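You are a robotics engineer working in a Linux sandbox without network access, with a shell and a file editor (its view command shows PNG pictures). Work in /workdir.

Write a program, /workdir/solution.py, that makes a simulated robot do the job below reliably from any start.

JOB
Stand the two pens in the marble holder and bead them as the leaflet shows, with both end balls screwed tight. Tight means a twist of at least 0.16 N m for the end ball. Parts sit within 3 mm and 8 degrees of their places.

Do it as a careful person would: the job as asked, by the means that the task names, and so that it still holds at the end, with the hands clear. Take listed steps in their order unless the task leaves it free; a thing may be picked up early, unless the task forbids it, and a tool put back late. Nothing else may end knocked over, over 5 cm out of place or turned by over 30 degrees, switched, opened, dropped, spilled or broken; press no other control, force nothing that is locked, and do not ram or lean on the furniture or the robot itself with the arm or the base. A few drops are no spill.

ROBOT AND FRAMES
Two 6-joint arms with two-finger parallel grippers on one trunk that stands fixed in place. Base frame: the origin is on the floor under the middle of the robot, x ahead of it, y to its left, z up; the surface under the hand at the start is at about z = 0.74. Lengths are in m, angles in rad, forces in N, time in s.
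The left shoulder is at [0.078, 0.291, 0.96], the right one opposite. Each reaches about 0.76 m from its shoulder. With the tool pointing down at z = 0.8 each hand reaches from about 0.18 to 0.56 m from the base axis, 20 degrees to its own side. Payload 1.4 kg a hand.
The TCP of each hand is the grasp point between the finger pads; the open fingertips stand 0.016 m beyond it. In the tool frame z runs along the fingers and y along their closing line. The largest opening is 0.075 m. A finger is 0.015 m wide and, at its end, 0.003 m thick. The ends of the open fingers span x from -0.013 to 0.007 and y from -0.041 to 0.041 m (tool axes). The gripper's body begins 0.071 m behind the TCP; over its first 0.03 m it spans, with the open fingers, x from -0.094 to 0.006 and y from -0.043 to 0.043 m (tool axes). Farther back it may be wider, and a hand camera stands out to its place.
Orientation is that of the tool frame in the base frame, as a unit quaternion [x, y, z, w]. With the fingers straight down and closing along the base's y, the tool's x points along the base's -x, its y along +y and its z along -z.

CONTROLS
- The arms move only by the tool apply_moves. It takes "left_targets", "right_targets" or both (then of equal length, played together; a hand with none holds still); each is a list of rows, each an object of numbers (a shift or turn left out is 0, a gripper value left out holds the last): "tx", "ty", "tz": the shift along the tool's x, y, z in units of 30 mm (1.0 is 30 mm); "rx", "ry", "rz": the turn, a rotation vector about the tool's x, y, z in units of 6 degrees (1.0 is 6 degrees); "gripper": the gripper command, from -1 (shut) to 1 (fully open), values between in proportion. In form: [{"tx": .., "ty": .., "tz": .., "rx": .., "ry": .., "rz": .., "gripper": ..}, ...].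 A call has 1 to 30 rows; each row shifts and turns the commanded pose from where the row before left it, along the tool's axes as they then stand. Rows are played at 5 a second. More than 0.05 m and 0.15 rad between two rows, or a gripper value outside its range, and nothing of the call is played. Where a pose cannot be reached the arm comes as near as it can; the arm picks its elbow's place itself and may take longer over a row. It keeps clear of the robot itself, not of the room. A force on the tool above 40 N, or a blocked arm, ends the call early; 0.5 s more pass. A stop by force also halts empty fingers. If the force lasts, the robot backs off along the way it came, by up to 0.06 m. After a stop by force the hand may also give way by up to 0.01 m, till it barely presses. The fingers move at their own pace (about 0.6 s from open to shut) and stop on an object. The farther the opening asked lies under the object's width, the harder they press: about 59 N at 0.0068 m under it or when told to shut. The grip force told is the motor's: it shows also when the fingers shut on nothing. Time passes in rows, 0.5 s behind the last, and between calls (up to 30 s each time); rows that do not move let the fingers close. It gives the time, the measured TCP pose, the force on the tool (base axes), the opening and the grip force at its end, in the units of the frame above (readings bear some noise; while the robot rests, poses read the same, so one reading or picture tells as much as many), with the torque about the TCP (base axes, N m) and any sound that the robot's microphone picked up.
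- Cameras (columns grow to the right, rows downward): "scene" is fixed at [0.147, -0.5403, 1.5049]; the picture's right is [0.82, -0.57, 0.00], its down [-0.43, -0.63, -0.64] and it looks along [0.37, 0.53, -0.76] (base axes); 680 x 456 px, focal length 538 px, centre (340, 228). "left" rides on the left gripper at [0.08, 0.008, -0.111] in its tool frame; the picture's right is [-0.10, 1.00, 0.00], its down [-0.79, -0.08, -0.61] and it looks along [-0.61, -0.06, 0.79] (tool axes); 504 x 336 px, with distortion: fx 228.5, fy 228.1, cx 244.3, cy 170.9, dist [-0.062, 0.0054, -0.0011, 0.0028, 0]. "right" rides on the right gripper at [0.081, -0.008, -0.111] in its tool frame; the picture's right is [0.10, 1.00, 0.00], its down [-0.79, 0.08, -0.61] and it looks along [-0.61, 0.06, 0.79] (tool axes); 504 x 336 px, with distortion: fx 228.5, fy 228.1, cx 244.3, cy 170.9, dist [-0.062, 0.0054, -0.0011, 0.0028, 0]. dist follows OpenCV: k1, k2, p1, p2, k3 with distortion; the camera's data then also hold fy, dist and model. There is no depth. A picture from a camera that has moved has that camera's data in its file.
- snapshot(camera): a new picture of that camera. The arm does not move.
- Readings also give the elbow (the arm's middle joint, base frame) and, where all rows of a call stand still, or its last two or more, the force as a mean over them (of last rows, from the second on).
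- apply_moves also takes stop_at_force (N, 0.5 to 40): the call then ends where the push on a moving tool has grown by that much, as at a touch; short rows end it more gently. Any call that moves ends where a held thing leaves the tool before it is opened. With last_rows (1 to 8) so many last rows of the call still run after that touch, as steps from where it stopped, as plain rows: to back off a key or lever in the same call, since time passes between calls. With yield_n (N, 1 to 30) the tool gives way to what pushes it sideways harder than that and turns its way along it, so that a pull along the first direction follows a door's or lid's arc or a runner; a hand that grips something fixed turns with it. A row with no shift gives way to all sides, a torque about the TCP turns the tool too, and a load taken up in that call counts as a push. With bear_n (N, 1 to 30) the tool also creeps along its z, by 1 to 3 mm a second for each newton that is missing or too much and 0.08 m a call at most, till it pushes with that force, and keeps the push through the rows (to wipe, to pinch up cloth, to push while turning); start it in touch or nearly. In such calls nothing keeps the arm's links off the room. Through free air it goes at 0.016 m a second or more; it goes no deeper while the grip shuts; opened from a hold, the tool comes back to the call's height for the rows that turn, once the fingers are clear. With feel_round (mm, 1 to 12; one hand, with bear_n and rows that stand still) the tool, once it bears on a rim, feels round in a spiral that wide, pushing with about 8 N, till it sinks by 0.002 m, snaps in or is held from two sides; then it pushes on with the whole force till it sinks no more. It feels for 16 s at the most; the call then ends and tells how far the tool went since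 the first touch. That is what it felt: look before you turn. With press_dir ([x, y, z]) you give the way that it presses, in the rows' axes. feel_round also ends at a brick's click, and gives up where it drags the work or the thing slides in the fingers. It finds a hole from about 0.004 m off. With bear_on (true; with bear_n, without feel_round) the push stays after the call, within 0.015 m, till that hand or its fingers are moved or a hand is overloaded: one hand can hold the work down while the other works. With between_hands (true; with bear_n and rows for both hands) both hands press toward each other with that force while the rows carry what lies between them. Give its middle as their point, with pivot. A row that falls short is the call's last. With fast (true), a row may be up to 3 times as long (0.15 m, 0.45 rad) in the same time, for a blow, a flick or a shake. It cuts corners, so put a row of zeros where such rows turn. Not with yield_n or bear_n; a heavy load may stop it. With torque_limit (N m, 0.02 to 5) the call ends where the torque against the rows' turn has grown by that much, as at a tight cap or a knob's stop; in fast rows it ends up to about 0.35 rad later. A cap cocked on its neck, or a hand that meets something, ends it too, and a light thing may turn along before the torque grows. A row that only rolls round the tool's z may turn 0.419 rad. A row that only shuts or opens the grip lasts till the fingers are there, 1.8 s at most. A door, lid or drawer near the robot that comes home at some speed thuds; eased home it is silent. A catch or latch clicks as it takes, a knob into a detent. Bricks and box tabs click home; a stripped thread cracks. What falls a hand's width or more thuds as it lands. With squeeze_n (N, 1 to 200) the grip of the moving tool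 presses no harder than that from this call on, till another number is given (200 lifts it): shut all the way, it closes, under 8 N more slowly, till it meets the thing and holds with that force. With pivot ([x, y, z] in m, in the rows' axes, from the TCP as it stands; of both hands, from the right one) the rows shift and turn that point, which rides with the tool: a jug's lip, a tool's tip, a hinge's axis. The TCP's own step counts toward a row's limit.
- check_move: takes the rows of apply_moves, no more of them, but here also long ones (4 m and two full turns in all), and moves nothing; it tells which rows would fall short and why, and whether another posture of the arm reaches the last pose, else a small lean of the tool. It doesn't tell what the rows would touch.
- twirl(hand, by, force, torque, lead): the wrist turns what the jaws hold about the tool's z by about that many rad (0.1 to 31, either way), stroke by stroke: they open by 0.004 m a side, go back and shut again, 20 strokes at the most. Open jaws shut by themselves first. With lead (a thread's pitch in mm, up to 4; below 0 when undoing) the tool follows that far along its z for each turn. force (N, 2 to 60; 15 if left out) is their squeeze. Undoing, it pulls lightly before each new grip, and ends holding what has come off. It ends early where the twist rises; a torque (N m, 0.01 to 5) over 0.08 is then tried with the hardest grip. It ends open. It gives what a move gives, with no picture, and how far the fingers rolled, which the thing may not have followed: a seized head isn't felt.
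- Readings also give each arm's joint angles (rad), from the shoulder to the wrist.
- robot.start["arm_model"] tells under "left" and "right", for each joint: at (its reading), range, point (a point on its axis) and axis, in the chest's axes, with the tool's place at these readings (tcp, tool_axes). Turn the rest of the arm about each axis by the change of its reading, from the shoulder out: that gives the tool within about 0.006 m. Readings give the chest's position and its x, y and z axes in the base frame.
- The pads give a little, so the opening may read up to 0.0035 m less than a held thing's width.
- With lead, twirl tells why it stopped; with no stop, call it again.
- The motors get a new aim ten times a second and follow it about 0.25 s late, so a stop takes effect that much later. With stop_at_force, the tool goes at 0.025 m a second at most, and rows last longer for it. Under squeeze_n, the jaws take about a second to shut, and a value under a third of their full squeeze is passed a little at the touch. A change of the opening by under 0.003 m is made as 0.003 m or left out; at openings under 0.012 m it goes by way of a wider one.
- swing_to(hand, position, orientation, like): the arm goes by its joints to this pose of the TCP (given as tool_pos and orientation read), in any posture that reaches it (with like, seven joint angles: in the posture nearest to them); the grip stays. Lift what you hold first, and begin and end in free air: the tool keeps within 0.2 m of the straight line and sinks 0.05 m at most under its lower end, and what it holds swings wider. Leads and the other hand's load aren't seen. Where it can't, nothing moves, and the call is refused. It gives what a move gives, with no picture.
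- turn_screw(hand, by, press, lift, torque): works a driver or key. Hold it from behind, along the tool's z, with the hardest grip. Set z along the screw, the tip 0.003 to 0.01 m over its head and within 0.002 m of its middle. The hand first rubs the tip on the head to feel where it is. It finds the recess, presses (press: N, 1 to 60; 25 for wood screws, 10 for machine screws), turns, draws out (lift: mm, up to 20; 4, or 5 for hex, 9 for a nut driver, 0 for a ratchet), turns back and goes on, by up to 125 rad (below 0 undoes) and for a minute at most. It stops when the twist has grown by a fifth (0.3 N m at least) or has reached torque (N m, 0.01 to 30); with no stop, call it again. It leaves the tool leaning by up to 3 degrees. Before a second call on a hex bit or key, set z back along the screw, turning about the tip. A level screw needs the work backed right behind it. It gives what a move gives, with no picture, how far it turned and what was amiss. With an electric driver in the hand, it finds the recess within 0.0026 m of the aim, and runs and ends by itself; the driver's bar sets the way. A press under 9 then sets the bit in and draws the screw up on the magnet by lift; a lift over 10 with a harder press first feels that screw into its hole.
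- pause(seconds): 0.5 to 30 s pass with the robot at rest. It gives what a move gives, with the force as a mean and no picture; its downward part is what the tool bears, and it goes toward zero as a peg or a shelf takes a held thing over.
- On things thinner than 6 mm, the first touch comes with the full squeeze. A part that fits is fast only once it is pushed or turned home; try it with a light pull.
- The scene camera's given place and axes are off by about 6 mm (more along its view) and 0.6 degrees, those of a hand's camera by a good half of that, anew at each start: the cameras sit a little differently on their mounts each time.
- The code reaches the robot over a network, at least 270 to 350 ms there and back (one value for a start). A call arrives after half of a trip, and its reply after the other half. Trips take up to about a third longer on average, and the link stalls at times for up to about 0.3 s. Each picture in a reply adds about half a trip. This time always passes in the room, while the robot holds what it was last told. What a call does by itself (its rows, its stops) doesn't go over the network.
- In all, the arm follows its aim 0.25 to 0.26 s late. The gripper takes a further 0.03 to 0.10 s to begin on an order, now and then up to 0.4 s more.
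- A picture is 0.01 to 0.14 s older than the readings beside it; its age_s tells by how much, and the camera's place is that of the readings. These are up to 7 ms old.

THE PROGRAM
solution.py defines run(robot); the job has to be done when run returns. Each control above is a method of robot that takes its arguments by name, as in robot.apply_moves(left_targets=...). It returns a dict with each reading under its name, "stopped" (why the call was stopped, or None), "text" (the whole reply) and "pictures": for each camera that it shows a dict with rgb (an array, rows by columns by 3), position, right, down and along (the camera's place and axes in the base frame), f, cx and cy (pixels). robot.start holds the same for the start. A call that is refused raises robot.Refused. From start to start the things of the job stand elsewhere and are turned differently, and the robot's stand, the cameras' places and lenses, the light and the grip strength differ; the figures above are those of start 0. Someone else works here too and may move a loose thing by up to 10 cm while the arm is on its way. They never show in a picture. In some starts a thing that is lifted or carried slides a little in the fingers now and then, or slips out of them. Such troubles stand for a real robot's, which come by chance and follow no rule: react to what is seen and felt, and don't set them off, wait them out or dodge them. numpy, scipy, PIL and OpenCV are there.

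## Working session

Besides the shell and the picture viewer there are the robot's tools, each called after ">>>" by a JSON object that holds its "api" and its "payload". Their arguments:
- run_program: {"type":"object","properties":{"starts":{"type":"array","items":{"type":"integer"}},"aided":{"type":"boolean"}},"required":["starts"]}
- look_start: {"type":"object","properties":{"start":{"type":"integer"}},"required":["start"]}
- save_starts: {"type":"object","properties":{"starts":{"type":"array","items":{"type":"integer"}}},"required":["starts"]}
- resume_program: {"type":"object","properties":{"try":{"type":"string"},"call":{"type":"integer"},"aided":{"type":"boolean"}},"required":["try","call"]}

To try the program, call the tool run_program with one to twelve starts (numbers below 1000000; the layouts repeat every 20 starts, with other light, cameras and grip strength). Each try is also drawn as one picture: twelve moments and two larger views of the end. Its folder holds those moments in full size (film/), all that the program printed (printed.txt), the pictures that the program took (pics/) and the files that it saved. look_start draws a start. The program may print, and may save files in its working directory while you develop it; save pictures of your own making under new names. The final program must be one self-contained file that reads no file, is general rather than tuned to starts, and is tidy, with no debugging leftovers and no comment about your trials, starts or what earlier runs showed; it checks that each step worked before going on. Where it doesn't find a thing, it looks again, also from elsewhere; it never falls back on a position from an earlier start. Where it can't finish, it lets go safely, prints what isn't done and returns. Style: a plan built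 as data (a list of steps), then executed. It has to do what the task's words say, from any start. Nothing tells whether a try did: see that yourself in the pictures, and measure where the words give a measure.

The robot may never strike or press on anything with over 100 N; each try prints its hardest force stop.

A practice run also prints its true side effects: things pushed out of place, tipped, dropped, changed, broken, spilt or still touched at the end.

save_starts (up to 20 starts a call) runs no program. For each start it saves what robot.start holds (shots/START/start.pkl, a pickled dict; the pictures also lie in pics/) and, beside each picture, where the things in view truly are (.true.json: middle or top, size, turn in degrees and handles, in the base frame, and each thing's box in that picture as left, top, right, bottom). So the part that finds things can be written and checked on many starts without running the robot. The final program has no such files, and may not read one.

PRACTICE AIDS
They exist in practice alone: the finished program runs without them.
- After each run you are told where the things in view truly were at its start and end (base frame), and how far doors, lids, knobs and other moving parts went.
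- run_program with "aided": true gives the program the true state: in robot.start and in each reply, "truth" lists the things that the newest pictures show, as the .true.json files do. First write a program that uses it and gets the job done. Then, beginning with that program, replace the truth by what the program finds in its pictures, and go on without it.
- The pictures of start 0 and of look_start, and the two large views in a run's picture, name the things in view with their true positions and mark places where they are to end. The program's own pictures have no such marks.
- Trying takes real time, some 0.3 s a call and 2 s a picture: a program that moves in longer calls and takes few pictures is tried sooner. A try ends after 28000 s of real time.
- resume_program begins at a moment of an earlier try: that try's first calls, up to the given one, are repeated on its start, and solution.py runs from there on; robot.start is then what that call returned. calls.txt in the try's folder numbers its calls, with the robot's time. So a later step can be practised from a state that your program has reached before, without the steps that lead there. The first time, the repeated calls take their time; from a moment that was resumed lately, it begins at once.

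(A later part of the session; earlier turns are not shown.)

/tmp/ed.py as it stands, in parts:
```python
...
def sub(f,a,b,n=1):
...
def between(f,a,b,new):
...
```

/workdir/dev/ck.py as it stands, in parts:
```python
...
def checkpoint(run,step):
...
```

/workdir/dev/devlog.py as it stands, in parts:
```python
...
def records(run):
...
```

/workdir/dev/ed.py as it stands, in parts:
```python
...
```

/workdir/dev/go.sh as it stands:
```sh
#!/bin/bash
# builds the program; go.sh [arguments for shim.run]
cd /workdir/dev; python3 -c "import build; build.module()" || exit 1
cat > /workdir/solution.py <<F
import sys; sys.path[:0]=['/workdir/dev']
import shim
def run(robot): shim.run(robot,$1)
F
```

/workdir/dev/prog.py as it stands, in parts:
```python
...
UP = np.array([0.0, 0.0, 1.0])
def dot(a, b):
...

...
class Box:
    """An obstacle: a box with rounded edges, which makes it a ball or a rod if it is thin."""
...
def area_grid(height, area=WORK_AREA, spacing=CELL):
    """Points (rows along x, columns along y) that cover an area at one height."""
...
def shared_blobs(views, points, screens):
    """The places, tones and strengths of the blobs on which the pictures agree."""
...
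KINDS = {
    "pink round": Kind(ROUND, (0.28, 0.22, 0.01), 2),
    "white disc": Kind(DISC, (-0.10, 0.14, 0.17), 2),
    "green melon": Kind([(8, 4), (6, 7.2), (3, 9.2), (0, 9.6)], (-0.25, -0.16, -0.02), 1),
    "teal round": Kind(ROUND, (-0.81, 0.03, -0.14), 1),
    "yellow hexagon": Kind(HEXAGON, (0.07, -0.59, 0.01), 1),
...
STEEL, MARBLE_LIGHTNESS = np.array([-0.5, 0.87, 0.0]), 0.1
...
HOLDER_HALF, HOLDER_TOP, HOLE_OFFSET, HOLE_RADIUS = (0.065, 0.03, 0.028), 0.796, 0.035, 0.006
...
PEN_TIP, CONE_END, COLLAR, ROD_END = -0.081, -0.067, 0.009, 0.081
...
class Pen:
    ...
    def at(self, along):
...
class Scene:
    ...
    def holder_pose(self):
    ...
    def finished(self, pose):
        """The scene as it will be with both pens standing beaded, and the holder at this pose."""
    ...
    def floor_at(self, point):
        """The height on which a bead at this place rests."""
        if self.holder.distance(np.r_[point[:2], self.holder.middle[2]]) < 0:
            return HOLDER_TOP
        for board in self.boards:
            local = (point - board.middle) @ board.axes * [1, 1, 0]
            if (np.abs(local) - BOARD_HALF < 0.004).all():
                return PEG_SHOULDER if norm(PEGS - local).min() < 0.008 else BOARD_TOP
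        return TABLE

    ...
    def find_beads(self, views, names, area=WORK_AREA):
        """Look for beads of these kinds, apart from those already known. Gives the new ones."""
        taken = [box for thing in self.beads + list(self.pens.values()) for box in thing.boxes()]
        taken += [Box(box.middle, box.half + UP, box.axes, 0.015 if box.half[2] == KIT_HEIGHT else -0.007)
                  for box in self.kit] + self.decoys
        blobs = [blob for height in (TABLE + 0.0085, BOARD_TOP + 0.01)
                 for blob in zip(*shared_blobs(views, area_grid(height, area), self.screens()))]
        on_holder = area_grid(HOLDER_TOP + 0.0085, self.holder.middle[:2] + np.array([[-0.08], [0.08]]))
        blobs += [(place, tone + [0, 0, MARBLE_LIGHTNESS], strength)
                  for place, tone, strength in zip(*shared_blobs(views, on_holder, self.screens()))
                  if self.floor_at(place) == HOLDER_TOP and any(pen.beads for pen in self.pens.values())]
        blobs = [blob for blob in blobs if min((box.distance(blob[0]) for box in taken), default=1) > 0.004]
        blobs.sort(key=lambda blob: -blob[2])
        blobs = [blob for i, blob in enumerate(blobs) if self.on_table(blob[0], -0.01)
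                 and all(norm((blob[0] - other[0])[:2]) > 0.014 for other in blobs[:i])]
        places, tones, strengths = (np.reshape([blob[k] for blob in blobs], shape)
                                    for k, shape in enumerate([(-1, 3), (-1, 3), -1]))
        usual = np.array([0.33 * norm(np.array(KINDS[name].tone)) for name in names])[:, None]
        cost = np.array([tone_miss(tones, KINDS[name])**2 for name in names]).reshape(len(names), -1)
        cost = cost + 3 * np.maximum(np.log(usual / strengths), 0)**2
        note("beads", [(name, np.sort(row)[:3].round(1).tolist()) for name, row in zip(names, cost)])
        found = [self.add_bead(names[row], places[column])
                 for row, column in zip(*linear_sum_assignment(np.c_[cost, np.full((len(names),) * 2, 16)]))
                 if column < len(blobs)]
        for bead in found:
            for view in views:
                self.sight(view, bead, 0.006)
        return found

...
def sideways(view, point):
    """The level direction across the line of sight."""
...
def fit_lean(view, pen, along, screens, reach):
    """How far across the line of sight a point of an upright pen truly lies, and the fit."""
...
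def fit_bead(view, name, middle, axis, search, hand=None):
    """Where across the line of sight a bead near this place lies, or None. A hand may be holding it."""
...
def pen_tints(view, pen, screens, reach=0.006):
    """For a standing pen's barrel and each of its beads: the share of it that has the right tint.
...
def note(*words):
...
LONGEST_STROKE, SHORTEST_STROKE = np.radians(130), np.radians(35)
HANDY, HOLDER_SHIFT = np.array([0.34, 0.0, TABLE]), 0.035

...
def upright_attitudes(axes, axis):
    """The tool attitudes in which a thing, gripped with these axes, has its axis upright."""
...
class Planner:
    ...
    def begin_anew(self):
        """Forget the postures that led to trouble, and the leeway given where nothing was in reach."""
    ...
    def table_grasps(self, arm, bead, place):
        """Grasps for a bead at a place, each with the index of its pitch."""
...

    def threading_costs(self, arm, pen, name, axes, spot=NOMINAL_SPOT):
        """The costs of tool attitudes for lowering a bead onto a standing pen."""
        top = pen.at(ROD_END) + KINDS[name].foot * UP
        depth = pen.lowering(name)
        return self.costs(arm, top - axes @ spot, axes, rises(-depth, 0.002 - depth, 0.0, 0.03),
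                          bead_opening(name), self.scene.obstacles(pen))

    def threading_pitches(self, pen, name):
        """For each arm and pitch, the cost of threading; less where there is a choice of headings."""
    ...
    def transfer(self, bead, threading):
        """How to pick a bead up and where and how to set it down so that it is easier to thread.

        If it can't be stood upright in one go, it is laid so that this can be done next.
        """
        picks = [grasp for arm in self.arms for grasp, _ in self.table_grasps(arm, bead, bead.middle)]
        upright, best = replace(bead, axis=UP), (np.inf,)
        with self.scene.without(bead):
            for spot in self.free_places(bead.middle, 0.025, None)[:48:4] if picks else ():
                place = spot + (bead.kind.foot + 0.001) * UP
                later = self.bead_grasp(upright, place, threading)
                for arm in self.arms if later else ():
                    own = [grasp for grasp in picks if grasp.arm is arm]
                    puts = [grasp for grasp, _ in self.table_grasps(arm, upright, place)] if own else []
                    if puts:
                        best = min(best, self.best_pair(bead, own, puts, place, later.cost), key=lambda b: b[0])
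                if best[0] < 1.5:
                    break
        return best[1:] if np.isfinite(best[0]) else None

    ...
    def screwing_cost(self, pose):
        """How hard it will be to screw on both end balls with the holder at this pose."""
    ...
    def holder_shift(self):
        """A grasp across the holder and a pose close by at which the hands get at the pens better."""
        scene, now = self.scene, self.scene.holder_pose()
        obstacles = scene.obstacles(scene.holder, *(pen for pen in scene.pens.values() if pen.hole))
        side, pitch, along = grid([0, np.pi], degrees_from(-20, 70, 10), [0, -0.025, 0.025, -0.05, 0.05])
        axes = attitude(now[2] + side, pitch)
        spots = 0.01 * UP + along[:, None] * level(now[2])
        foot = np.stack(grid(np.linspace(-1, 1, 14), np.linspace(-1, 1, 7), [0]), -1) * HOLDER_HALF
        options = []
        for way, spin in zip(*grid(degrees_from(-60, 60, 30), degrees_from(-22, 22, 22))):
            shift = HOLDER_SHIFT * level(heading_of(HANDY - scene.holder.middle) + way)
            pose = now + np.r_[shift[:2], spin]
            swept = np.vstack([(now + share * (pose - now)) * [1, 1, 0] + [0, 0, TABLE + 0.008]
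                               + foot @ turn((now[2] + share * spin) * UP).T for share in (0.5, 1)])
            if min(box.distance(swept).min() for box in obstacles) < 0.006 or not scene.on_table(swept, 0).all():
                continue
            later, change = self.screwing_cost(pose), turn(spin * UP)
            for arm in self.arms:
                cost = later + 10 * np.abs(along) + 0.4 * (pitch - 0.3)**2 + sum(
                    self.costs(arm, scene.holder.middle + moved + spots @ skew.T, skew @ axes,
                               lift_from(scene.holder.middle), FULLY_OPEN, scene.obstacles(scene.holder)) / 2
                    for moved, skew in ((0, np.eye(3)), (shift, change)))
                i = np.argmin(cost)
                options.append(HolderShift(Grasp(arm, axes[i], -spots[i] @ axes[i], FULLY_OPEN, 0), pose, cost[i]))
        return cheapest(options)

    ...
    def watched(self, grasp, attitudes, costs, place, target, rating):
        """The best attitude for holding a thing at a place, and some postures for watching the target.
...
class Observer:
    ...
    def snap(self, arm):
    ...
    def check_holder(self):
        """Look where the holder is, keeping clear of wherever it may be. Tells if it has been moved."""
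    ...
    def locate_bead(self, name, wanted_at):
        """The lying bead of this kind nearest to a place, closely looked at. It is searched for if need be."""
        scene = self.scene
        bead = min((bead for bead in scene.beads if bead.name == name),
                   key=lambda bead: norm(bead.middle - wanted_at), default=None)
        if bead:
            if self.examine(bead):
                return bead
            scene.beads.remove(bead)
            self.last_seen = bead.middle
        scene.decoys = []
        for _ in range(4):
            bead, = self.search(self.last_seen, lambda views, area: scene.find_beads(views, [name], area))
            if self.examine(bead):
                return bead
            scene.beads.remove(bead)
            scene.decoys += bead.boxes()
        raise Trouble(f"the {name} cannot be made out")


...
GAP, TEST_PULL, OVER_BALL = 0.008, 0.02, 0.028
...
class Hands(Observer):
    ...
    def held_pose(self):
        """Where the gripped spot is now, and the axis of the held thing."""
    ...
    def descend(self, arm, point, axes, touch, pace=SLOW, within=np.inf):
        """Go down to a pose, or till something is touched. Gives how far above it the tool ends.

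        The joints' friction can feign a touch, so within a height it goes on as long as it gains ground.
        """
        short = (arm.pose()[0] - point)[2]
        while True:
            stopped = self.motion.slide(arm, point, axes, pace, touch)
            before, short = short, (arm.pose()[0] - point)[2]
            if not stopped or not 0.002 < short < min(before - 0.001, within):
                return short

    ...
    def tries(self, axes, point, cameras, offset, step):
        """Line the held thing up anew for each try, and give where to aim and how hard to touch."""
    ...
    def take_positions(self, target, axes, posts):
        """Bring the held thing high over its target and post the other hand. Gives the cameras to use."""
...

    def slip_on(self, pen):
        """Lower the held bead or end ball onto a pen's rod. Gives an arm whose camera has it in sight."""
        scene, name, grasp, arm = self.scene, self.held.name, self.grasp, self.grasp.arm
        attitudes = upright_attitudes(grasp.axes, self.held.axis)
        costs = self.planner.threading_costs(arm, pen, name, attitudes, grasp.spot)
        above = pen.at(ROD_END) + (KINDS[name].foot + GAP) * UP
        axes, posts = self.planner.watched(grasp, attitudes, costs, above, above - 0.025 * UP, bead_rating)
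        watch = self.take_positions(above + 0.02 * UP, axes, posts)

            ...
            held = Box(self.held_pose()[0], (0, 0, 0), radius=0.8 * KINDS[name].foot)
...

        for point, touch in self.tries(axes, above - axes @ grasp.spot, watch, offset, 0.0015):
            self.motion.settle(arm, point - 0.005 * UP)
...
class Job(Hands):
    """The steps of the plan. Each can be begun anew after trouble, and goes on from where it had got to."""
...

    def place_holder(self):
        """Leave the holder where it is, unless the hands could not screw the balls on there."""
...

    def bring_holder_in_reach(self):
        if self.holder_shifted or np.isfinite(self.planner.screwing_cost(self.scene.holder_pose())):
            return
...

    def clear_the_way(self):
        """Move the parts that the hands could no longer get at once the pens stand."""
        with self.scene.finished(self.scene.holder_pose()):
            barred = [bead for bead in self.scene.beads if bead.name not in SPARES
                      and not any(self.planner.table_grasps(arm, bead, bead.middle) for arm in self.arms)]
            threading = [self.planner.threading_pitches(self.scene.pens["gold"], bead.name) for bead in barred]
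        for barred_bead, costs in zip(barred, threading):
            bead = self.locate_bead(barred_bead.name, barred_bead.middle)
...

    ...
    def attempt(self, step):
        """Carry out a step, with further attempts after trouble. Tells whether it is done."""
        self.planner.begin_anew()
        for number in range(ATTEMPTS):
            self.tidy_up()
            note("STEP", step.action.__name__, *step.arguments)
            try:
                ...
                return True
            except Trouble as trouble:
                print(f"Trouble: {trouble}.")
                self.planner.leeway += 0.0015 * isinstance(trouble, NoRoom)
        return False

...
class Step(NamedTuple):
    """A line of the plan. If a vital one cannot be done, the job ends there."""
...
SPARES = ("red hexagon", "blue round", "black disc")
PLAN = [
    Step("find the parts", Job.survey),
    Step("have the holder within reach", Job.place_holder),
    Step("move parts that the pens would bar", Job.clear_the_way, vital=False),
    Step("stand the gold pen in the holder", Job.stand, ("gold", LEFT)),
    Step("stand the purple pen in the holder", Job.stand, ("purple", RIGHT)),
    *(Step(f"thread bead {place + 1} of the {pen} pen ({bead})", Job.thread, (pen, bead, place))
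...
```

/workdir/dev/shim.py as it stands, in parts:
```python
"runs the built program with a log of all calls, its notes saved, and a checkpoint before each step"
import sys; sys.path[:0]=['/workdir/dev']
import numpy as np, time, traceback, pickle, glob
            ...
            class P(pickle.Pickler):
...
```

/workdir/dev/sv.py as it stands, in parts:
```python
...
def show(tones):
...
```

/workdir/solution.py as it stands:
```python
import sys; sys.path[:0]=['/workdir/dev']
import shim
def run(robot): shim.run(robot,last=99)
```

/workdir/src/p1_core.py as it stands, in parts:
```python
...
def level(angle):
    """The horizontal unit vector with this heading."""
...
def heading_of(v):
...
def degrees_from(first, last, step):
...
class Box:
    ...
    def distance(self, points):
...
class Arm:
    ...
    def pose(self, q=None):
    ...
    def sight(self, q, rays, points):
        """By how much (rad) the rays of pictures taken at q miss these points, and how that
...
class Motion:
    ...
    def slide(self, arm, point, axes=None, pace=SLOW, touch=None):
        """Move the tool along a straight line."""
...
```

```bash
cd /workdir/dev; cat > /tmp/e1.py <<'E'
import sys; sys.path.insert(0,'/workdir/dev')
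from ed import *
between('p7','    def slip_on(self, pen):','        for point, touch in self.tries(axes, above','''    def rod_lean(self, view, pen):
        """How far across a view a pen's rod ends from where it should, and the fit, with a bead held over it."""
        screens = self.scene.screens(pen) + [Box(self.held_pose()[0], (0, 0, 0), radius=0.8 * self.held.kind.foot)]
        shift, fit = fit_lean(view, pen, ROD_END, screens, 0.009)
        note("rod", view.arm.name, shift * 1e3, fit, pen_tints(view, pen, screens))
        return shift, 0 if (pen_tints(view, pen, screens) < 0.4).all() else fit

    def bring_bead_over(self, pen):
        """Hold the bead over a pen's rod. If that is not plainly where it was, look for the holder first."""
        grasp, name = self.grasp, self.held.name
        attitudes = upright_attitudes(grasp.axes, self.held.axis)
        for looked in (False, True):
            costs = self.planner.threading_costs(grasp.arm, pen, name, attitudes, grasp.spot)
            above = pen.at(ROD_END) + (KINDS[name].foot + GAP) * UP
            axes, posts = self.planner.watched(grasp, attitudes, costs, above, above - 0.025 * UP, bead_rating)
            watch = self.take_positions(above + 0.02 * UP, axes, posts)
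            leans = (self.rod_lean(self.snap(camera), pen) for camera in watch)
            if looked or all(abs(shift) < 0.0055 and fit > 0.3 for shift, fit in leans):
                return axes, above, watch
            note("DOUBT")
            self.check_holder()

    def slip_on(self, pen):
        """Lower the held bead or end ball onto a pen's rod. Gives an arm whose camera has it in sight."""
        name, grasp, arm = self.held.name, self.grasp, self.grasp.arm
        axes, above, watch = self.bring_bead_over(pen)

        def offset(view):
            middle = fit_bead(view, name, *self.held_pose(), 0.004, arm)
            shift, fit = self.rod_lean(view, pen)
            if middle is None or fit < 0.2:
                return None
            return dot(pen.at(ROD_END) - middle, sideways(view, middle)) + shift

''')
sub('p6','''            self.last_seen = bead.middle
        scene.decoys = []
''','''            self.last_seen = bead.middle
        return self.search_bead(name)

    def search_bead(self, name):
        """Search for a bead of this kind that is not among the known ones."""
        scene = self.scene
        scene.decoys = []
''')
sub('p4','if self.holder.distance(np.r_[point[:2], self.holder.middle[2]]) < 0:','if self.holder and self.holder.distance(np.r_[point[:2], self.holder.middle[2]]) < 0:')
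between('p4','        on_holder = area_grid(','        blobs = [blob for blob in blobs if min(','''        if any(pen.beads for pen in self.pens.values()):
            on_holder = area_grid(HOLDER_TOP + 0.0085, self.holder.middle[:2] + np.array([[-0.08], [0.08]]))
            blobs += [(place, tone + [0, 0, MARBLE_LIGHTNESS], strength)
                      for place, tone, strength in zip(*shared_blobs(views, on_holder, self.screens()))
                      if self.floor_at(place) == HOLDER_TOP]
''')
between('p8','    def place_holder(self):','        if self.holder_shifted or','''    def find_hidden(self):
        """Search, behind the holder first, for the beads that the survey did not show."""
        for name, kind in KINDS.items():
            while name not in SPARES and sum(bead.name == name for bead in self.scene.beads) < kind.wanted:
                self.last_seen = self.scene.holder.middle + [0.06, 0, 0]
                self.search_bead(name)

    def bring_holder_in_reach(self):
        """Leave the holder where it is, unless the hands could not screw the balls on there."""
''')
sub('p8','''    Step("find the parts", Job.survey),
    Step("have the holder within reach", Job.place_holder),
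''','''    Step("find the parts", Job.survey),
    Step("find the holder", Job.check_holder),
    Step("find the parts that lie hidden", Job.find_hidden, vital=False),
    Step("have the holder within reach", Job.bring_holder_in_reach),
''')
sub('p8','''            barred = [bead for bead in self.scene.beads if bead.name not in SPARES
                      and not any(self.planner.table_grasps(arm, bead, bead.middle) for arm in self.arms)]
''','''            barred = [bead for bead in self.scene.beads if bead.name not in SPARES and all(
                grasp.cost > 0.7 for arm in self.arms for grasp, _ in self.planner.table_grasps(arm, bead, bead.middle))]
''')
E
python3 /tmp/e1.py; cat t58.py; cat t62.py; cat t23.py; python3 t62.py 04
```

```text
"best table grasp cost of each part with the pens standing, over the surveys of all runs"
from ck import *
prog.note=lambda *a:None
for d in sorted(glob.glob('/workdir/runs/04[56]*/step02.pk')):
    job,n=pickle.load(open(d,'rb')); S=job.scene; out=[]
    with S.finished(S.holder_pose()):
        for b in S.beads:
            if b.name in SPARES: continue
            G=[g.cost for a in job.arms for g,_ in job.planner.table_grasps(a,b,b.middle)]
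            if min(G,default=9)>0.4 or len(G)<60: out.append('%s %s n%d c%.2f'%(b.name,b.middle[:2].round(2),len(G),min(G,default=9)))
    print(d.split('/')[-2],len(S.beads),' | '.join(out))
"t62.py runs: when the holder truly moved by more than 2.5 mm or 2.5 degrees, and the step"
from devlog import records
import sys,glob,numpy as np
for f in sorted(glob.glob('/workdir/runs/'+sys.argv[1]+'*/notes.txt')):
    run=f.split('/')[-2]; L=[l.split() for l in open(f)]; first=int(L[0][0]); last=None; out=[]
    for i,(n,k,r) in enumerate(records(run)):
        if isinstance(r,str): continue
        for t in r.get('truth',[]):
            if 'marble' in t['name']:
                c=np.r_[np.array(t['centre'][:2])*1e3,t['yaw']]
                if last is None: last=prev=c
                if np.abs(c-prev).max()>2.5:
                    step=[' '.join(l[3:5]) for l in L if l[2]=='STEP' and int(l[0])<i+first][-1]
                    out.append('%d %s %s'%(i+first,step,(c-prev).round().astype(int).tolist()))
                prev=c
    print(run,'total',(prev-last).round(),' | '.join(out))
from t16 import *
import prog; prog.note=lambda *a:None
for run in RUNS[int(sys.argv[1])::2]:
    O=surveyed(run); S=O.scene; P=O.planner; t0=time.time(); out=[]
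    left=1 if S.holder.axes[1,0]>0 else -1
    for nm,h in(('gold',left),('purple',-left)): S.pens[nm].hole=h; S.pens[nm].beads=['pink round']*4+['end ball']; S.set_holder(S.holder_pose())
    for pen in S.pens.values():
        s=P.screwing(pen); out.append('%s p%d %d..%d hold %d c%.1f'%(s.turner.name[0],*np.degrees([s.pitch,s.headings[0],s.headings[-1],heading_of(s.hold.axes[:,2])]),s.cost) if s else 'NONE')
    for pen in S.pens.values(): pen.beads=pen.beads[:2]
    for b in S.beads:
        if b.name in('black disc','red hexagon','blue round'): continue
        th=P.threading_pitches(S.pens['purple' if b.name.split()[0] in 'teal yellow brown orange' else 'gold'],b.name)
        if not P.bead_grasp(b,b.middle,th):
            t=P.transfer(b,th)
            out.append(b.name+(' T%s%.1f'%(t[0].arm.name[0],t[0].cost) if t else ' STUCK'))
    print(run[-2:],len(S.beads),' | '.join(out),'t%.1f'%(time.time()-t0))
041_start9 total [  21. -259.  104.] 562 tighten gold [21, -259, 104]Traceback (most recent call last):
  File "/workdir/dev/t62.py", line 5, in <module>
    run=f.split('/')[-2]; L=[l.split() for l in open(f)]; first=int(L[0][0]); last=None; out=[]
                                                                ~~~^^^^^^^^^
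ValueError: invalid literal for int() with base 10: 'bear1'
```

```bash
cd /workdir/dev; grep -n "def rod_lean\|def bring_bead_over\|def search_bead\|def find_hidden" ../src/*.py; python3 t62.py 045; python3 t62.py 046
```

```text
../src/p6_look.py:211:    def search_bead(self, name):
../src/p7_hands.py:269:    def rod_lean(self, view, pen):
../src/p7_hands.py:276:    def bring_bead_over(self, pen):
../src/p8_job.py:18:    def find_hidden(self):
045_start100 total [ 0. -2.  3.] 
045_start101 total [0. 0. 0.] 
045_start105 total [-32.   0.  21.] 60 place_holder [-9, 4, 9] | 61 place_holder [-19, -3, 11] | 62 place_holder [-4, -1, 1]
045_start106 total [-1. -3.  2.] 
045_start111 total [ 1. -2.  0.] 
045_start118 total [0. 0. 0.] 
046_start122 total [ 15.  -2. -11.] 500 thread purple [15, -2, -11]
046_start123 total [  7. -12.   8.] 712 tighten gold [0, 4, 4] | 722 tighten gold [-3, 2, 3] | 724 tighten gold [3, -7, -7] | 726 tighten gold [1, -7, 3] | 728 tighten gold [1, -2, 3]
046_start124 total [2. 0. 1.] 
046_start127 total [   3.    0. -358.] 1046 tighten purple [0, 1, -360]
046_start128 total [-6. -5. -8.] 792 tighten gold [-6, -3, -6]
046_start130 total [0. 0. 0.] 
046_start132 total [0. 0. 0.] 
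046_start136 total [-35.   5.  25.] 902 thread purple [-34, 6, 25]
046_start137 total [0. 1. 0.] 
046_start139 total [ 1. 17. -9.] 813 tighten gold [-1, 4, -3] | 818 tighten gold [0, 4, -3]
```

```bash
cd /workdir/dev; ./go.sh "last=99"; sed -i 's/S=job.scene; out=\[\]/S=job.scene; out=[]; job.planner.begin_anew()/' t58.py; timeout 500 python3 t58.py
```

```text
045_start100 14 
045_start101 14 
045_start105 14 pink round [ 0.61 -0.14] n47 c0.02
045_start106 14 pink round [0.59 0.27] n22 c0.40
045_start111 14 orange hexagon [ 0.59 -0.11] n58 c0.02
045_start118 14 end ball [0.47 0.2 ] n50 c0.17 | end ball [ 0.58 -0.08] n0 c9.00
046_start122 14 teal round [0.2  0.24] n1 c2.09
046_start123 14 
046_start124 14 
046_start127 14 
046_start128 14 pink round [ 0.53 -0.07] n56 c0.10 | brown barrel [0.42 0.31] n47 c0.00 | end ball [ 0.6  -0.07] n8 c0.78
046_start130 14 green melon [ 0.23 -0.22] n9 c0.53
046_start132 14 orange hexagon [ 0.17 -0.2 ] n24 c1.01
046_start136 13 green melon [0.63 0.13] n54 c0.10
046_start137 14 end ball [0.61 0.06] n48 c0.08
046_start139 14 teal round [0.68 0.13] n54 c0.09 | yellow hexagon [ 0.41 -0.29] n48 c0.00 | orange hexagon [ 0.59 -0.15] n9 c0.51 | end ball [ 0.57 -0.15] n2 c1.24
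```

```bash
cd /workdir/dev; cat > t66.py <<'E'
"screwing cost for holder shifts"
from ck import *
prog.note=lambda *a:None
job,n=checkpoint(sys.argv[1],1); job.planner.begin_anew(); S=job.scene; P=job.planner; now=S.holder_pose(); print(now)
for d in (0.025,0.035):
  for way in (-60,-30,0,30,60):
    shift=d*level(heading_of(HANDY-S.holder.middle)+np.radians(way))
    print(d,way,[round(P.screwing_cost(now+np.r_[shift[:2],np.radians(s)]),1) for s in (-12,0,12,22)],flush=True)
E
timeout 550 python3 t66.py 045_start105
```

```text
[ 0.49 -0.27 -0.65]
0.025 -60 [inf, inf, inf, np.float64(2.9)]
0.025 -30 [inf, inf, np.float64(2.6), np.float64(2.5)]
0.025 0 [inf, inf, np.float64(5.4), np.float64(1.7)]
0.025 30 [inf, inf, np.float64(2.0), np.float64(1.6)]
0.025 60 [inf, inf, np.float64(2.2), np.float64(1.6)]
0.035 -60 [inf, inf, inf, inf]
0.035 -30 [inf, inf, np.float64(2.6), np.float64(2.2)]
0.035 0 [inf, inf, np.float64(5.2), np.float64(1.7)]
0.035 30 [inf, inf, np.float64(1.9), np.float64(1.6)]
0.035 60 [inf, inf, np.float64(1.8), np.float64(1.5)]
```

```bash
cd /workdir/dev; for r in 046_start124:197 046_start132:412 046_start137:60; do run=${r%:*}; n=${r#*:}; echo == $r; awk -v n=$n '$1>=n-22 && $1<=n+1' ../runs/$run/notes.txt | cut -c1-170; done; cat t45.py | head -20
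```

```text
== 046_start124:197
175 344 before [0.2 -0.1 -5] [0.765 -0.644 0]
176 346 stopped stopped in row 4 (left hand): the force on the tool changed by as much as was asked; the commanded pose now lies on the row's line, as far along as the to
177 348 stopped stopped in row 2 (left hand): the force on the tool changed by as much as was asked; the commanded pose now lies on the row's line, as far along as the to
177 348 lowered 15.8 [-3.7 2.7 -0.3] [2.4 -0.7 -20.2]
181 352 confirm right [1 1 1] False
181 352 CHECKPOINT 7 cpu 27
181 352 STEP thread gold green melon 2
188 372 examined green melon [0.386 -0.047 0.747] [0 0 1] 0.185 2
197 392 PRINT Trouble: the fingers met something on the way down.
197 392 STEP thread gold green melon 2
== 046_start132:412
390 699 bead yellow hexagon right 1 0.647 0.938 [0.314 0.464 0.576]
390 699 rod right -1.01 0.438
390 699 tints [0.667 1]
390 699 bead yellow hexagon left 0.562 0.643 1 [0.134 -0.073 -0.253]
390 699 rod left 0.252 0.471
390 699 tints [1 0.867]
390 699 line up [0.477 -0.238 -0.642]
391 701 before [-0.1 -0 -4.9] [0.985 0.174 -0]
392 704 lowered 0.198 [-1.1 0.6 1.2] [0.2 -0.9 -35.8]
396 708 confirm left [1 0.867 1] False
396 708 CHECKPOINT 12 cpu 36
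396 708 STEP thread purple brown barrel 2
403 726 examined brown barrel [0.489 0.075 0.748] [0 0 1] 0.152 2
412 740 PRINT Trouble: the fingers met something on the way down.
412 740 STEP thread purple brown barrel 2
== 046_start137:60
44 75 holder [0.5 -0.1 -1.4] 0.387 0.224 0.204 0.215
44 75 gold 0.758 0.418 [0.316 0.444] [0.323 0.687] 0.913 [0.297 -0.054 0.758]
44 75 gold 0.745 0.247 [0.17 0.174] [0.195 0.176] 0.314 [0.265 -0.164 0.745]
44 75 purple 0.758 0.815 [0.386 0.478] [0.421 0.611] 0.915 [0.35 -0.059 0.758]
44 75 beads [('pink round', [0.1, 0.2, 17.3]), ('pink round', [0.1, 0.2, 17.3]), ('white disc', [0.1, 1.2, 4.4]), ('white disc', [0.1, 1.2, 4.4]), ('green melon', [0.1, 2
44 75 holder [0.5 -0.1 -1.4] 0.435 0.248 0.226 0.212
44 75 beads [('pink round', [0.2, 0.4, 16.1]), ('pink round', [0.2, 0.4, 16.1]), ('white disc', [0.0, 1.2, 4.6]), ('white disc', [0.0, 1.2, 4.6]), ('green melon', [0.1, 2
44 75 survey 0.292 14
44 75 CHECKPOINT 1 cpu 20
44 75 STEP place_holder
46 98 track [-0.7 -1.6 5] 0.499
46 98 CHECKPOINT 2 cpu 21
46 98 STEP clear_the_way
46 98 CHECKPOINT 3 cpu 22
46 98 STEP stand gold 1
50 106 gold 0.758 0.444 [0.351 0.539] [0.351 0.604] 0.975 [0.295 -0.055 0.758]
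55 118 pen fit 0.435
57 121 pen fit 0.442
60 126 PRINT Trouble: the fingers met something on the way down.
60 126 STEP stand gold 1
from ck import *
run,a,b,side=sys.argv[1],int(sys.argv[2]),int(sys.argv[3]),sys.argv[4]
first=int(open(f'/workdir/runs/{run}/notes.txt').readline().split()[0])
for i,(n,k,r) in enumerate(records(run)):
    if n=='start': A=Arm(side,r); print('lim',A.low,A.high); i0=0
    if a<=i+first<=b and not isinstance(r,str) and n=='apply_moves':
        A.read(r); rows=k.get(side+'_targets')
        print(i+first,len(rows) if rows else '-',A.q.round(3),np.round(np.minimum(A.q-A.low,A.high-A.q).min(),3),(A.chain(A.q)[0]*1e3).round(1),round(A.width*1e3,1),(r['stopped'] or '')[:30], [l for l in r['text'].split('\n') if 'reach' in l][:1])
```

```bash
cd /workdir/dev; cat > t67.py <<'E'
from ck import *
run,a,b=sys.argv[1],int(sys.argv[2]),int(sys.argv[3])
first=int(open(f'/workdir/runs/{run}/notes.txt').readline().split()[0])
for i,(n,k,r) in enumerate(records(run)):
    if a<=i+first<=b and not isinstance(r,str) and n=='apply_moves':
        side=[s for s in('left','right') if s+'_targets' in k][0]; rows=k[side+'_targets']
        print(i+first,side,len(rows),'cmd',np.round([sum(x.get(c,0) for x in rows)*30 for c in('tx','ty','tz')],1),(np.array(r[side+'_tool_pos'])*1e3).round(1),r[side+'_wrist_force'],k.get('stop_at_force'),(r['stopped'] or '')[:30],np.round(r[side+'_joint angles'],2))
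E
python3 t67.py 046_start124 190 198; python3 t67.py 046_start132 405 413; python3 t67.py 046_start137 53 61; grep -n "CHECKPOINT" ../runs/046_start124/notes.txt | head -3
```

```text
190 left 22 cmd [-236.7 -210.   453.6] [377.2 -52.3 815.6] [-0.5, 0.2, 2.1] None  [ 0.66  0.73  0.    1.58  0.53  0.84 -1.13]
191 left 1 cmd [0 0 0] [376.7 -52.5 814.7] [1.7, -0.2, 0.7] None  [ 0.67  0.74  0.    1.57  0.53  0.84 -1.14]
192 left 1 cmd [-1.2  1.3 -7.8] [378.4 -48.  819.7] [0.6, -1.3, -1.6] 20  [ 0.66  0.72  0.    1.58  0.55  0.84 -1.15]
194 left 5 cmd [25.3  1.8 26.7] [381.3 -49.9 786.5] [1.0, 0.5, 1.3] 20  [ 0.65  0.8   0.    1.6   0.45  0.84 -1.15]
196 left 1 cmd [ 2.6 -1.7  2.7] [380.4 -49.3 782.4] [0.1, -0.4, 1.1] None  [ 0.65  0.8   0.    1.6   0.44  0.84 -1.15]
197 left 4 cmd [15.  -0.9 15.8] [386.5 -56.  766.4] [-1.1, 1.8, 5.5] 12  [ 0.66  0.84  0.    1.62  0.34  0.84 -1.15]
405 right 1 cmd [0 0 0] [484.2  85.9 824.7] [-2.5, -3.3, -0.7] None  [0.77 1.03 0.   0.94 0.7  1.84 0.59]
406 right 1 cmd [ 0.6 -0.7 -0.6] [483.   83.7 822.8] [3.6, 4.7, -1.2] 20  [0.77 1.03 0.   0.95 0.7  1.83 0.6 ]
408 right 5 cmd [16.2 -1.1 30.6] [485.   85.1 791.1] [-0.3, 1.0, 1.4] 20  [0.77 1.07 0.   0.99 0.6  1.83 0.59]
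410 right 1 cmd [ 3.7 -0.8  2.9] [483.   84.2 784.3] [7.4, 7.6, -1.6] None  [0.77 1.07 0.   1.02 0.58 1.83 0.59]
411 right 1 cmd [-1.1  0.2 -1.3] [483.   84.4 784.9] [3.2, 1.9, -1.3] None  [0.77 1.07 0.   1.02 0.57 1.83 0.59]
412 right 3 cmd [ 9.8 -0.9 17.4] [482.7  84.9 768.2] [0.2, -0.4, 0.8] 12  [0.77 1.1  0.   1.03 0.53 1.83 0.59]
53 left 1 cmd [0 0 0] [308.5 -69.7 829. ] [-0.9, 2.5, 0.1] None  [ 1.1   1.    0.    0.99  1.2   1.76 -0.6 ]
54 left 1 cmd [-0.2 -1.8 -0.2] [306.5 -67.9 827.8] [3.1, -4.9, -0.1] 20  [ 1.11  0.97  0.    1.04  1.17  1.78 -0.6 ]
56 left 5 cmd [-6.1 -5.5 35.5] [306.8 -68.  792. ] [-1.2, 3.1, 0.3] 20  [ 1.11  1.02  0.    1.1   1.06  1.78 -0.59]
58 left 1 cmd [0.8 0.3 0.7] [306.8 -66.  790.4] [2.5, -6.1, -0.8] None  [ 1.11  1.02  0.    1.11  1.06  1.78 -0.59]
59 left 1 cmd [-0.4  0.7 -0.6] [307.4 -66.  791. ] [0.0, -0.7, -0.3] None  [ 1.11  1.02  0.    1.11  1.06  1.78 -0.6 ]
60 left 4 cmd [-4.  -3.1 20.8] [306.9 -67.9 773.1] [0.2, 1.2, 1.1] 12  [ 1.11  1.05  0.    1.12  1.01  1.78 -0.59]
1:0 0 CHECKPOINT 0 cpu 0
12:44 78 CHECKPOINT 1 cpu 21
15:46 102 CHECKPOINT 2 cpu 21
```

```bash
cd /workdir/dev; cat > /tmp/e2.py <<'E'
import sys; sys.path.insert(0,'/workdir/dev')
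from ed import *
sub('p7','''        The joints' friction can feign a touch, so within a height it goes on as long as it gains ground.
''','''        The joints' friction holds it back and can feign a touch, so within a height it goes on as long
        as it gains ground.
''')
sub('p7','''            stopped = self.motion.slide(arm, point, axes, pace, touch)
            before, short = short, (arm.pose()[0] - point)[2]
            if not stopped or not 0.002 < short < min(before - 0.001, within):
''','''            self.motion.slide(arm, point, axes, pace, touch)
            before, short = short, (arm.pose()[0] - point)[2]
            if not 0.002 < short < min(before - 0.001, within):
''')
sub('p5','HANDY, HOLDER_SHIFT = np.array([0.34, 0.0, TABLE]), 0.035','HANDY, HOLDER_SHIFT = np.array([0.34, 0.0, TABLE]), 0.03')
sub('p5','degrees_from(-22, 22, 22)','degrees_from(-16, 16, 16)')
between('p8','        with self.scene.finished(self.scene.holder_pose()):','        for barred_bead, costs','''        needed = [bead for bead in self.scene.beads if bead.name not in SPARES]
        bearable = [max(self.planner.picking_cost(bead) + 0.3, 0.7) for bead in needed]
        with self.scene.finished(self.scene.holder_pose()):
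            barred = [bead for bead, cost in zip(needed, bearable) if self.planner.picking_cost(bead) > cost]
            threading = [self.planner.threading_pitches(self.scene.pens["gold"], bead.name) for bead in barred]
''')
sub('p5','''    def threading_costs(self''','''    def picks(self, bead):
        return [grasp for arm in self.arms for grasp, _ in self.table_grasps(arm, bead, bead.middle)]

    def picking_cost(self, bead):
        return min((grasp.cost for grasp in self.picks(bead)), default=np.inf)

    def threading_costs(self''')
sub('p5','''        picks = [grasp for arm in self.arms for grasp, _ in self.table_grasps(arm, bead, bead.middle)]
        upright, best = replace(bead, axis=UP), (np.inf,)
''','''        picks, upright, best = self.picks(bead), replace(bead, axis=UP), (np.inf,)
''')
sub('p8','''        """Carry out a step, with further attempts after trouble. Tells whether it is done."""
''','''        """Carry out a step, with further attempts after trouble. Tells whether it is done.

        Pictures that show too little for a fit count as trouble, too.
        """
''')
sub('p8','''            except Trouble as trouble:
                print(f"Trouble: {trouble}.")
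                self.planner.leeway''','''            except (Trouble, ValueError, IndexError) as trouble:
                note("ERROR", __import__("traceback").format_exc()) if not isinstance(trouble, Trouble) else None
                print(f"Trouble: {trouble}.")
                self.planner.leeway''')
sub('p8','''note("ERROR", __import__("traceback").format_exc()) if not isinstance(trouble, Trouble) else None''','''note(None if isinstance(trouble, Trouble) else "ERROR", __import__("traceback").format_exc())''')
E
python3 /tmp/e2.py; ./go.sh "last=99"; cat tries.py; for r in 123 124 127 128 130 132 136 137 139; do python3 tries.py 046_start$r; done
```

```text
import sys,glob
for f in sorted(glob.glob('/workdir/runs/'+sys.argv[1]+'*/notes.txt')):
    out=[]
    for l in open(f):
        if ' STEP ' in l: w=l.split('STEP ')[1].split(); out.append([w[0][:2] if w[0]!='thread' else w[2][:2],0,0])
        if ' lowered ' in l or ' inserted ' in l: out[-1][1]+=1
        if ' picked ' in l: out[-1][2]+=1
    print(f.split('/')[-2],' '.join('%s%d%s'%(a,b,'+'*(c-1)) for a,b,c in out if b or c))
046_start123 st1 st1 pi1 wh2 gr1 wh2 pi1 te1 ye3 br1 or4 en2 en3
046_start124 st1 st1 pi1 wh1 gr1 wh1 pi1 te1 ye2 br1 or2 en1 en1
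046_start127 st1 st1 pi1 wh1 gr2 wh1 pi2 te1 ye2 br1 or1 en2 en1
046_start128 st1 st1 pi2 wh2 gr1 wh2 pi5 te1 ye1 br3 or3 en1 en1
046_start130 
046_start132 st1 st1 pi1 wh2 gr1 wh1 pi1 te2 ye2 br1
046_start136 st1 st1 pi2 wh3 gr4 wh1 pi4 te1 ye2 br1 or5 en1
046_start137 st1 st1 pi3 wh2 gr1 wh1 pi5 te1 ye8 br4 or2 en1 en2
046_start139 st1 st1 pi1 wh2 gr3 wh5 pi2 te2+ ye1 br2 or2 en3 en1
```

```bash
cd /workdir/dev; python3 final.py; ./go.sh "last=99"; cat ../solution.py
```

```text
undefined set()
lines 2709 long []
import sys; sys.path[:0]=['/workdir/dev']
import shim
def run(robot): shim.run(robot,last=99)
```

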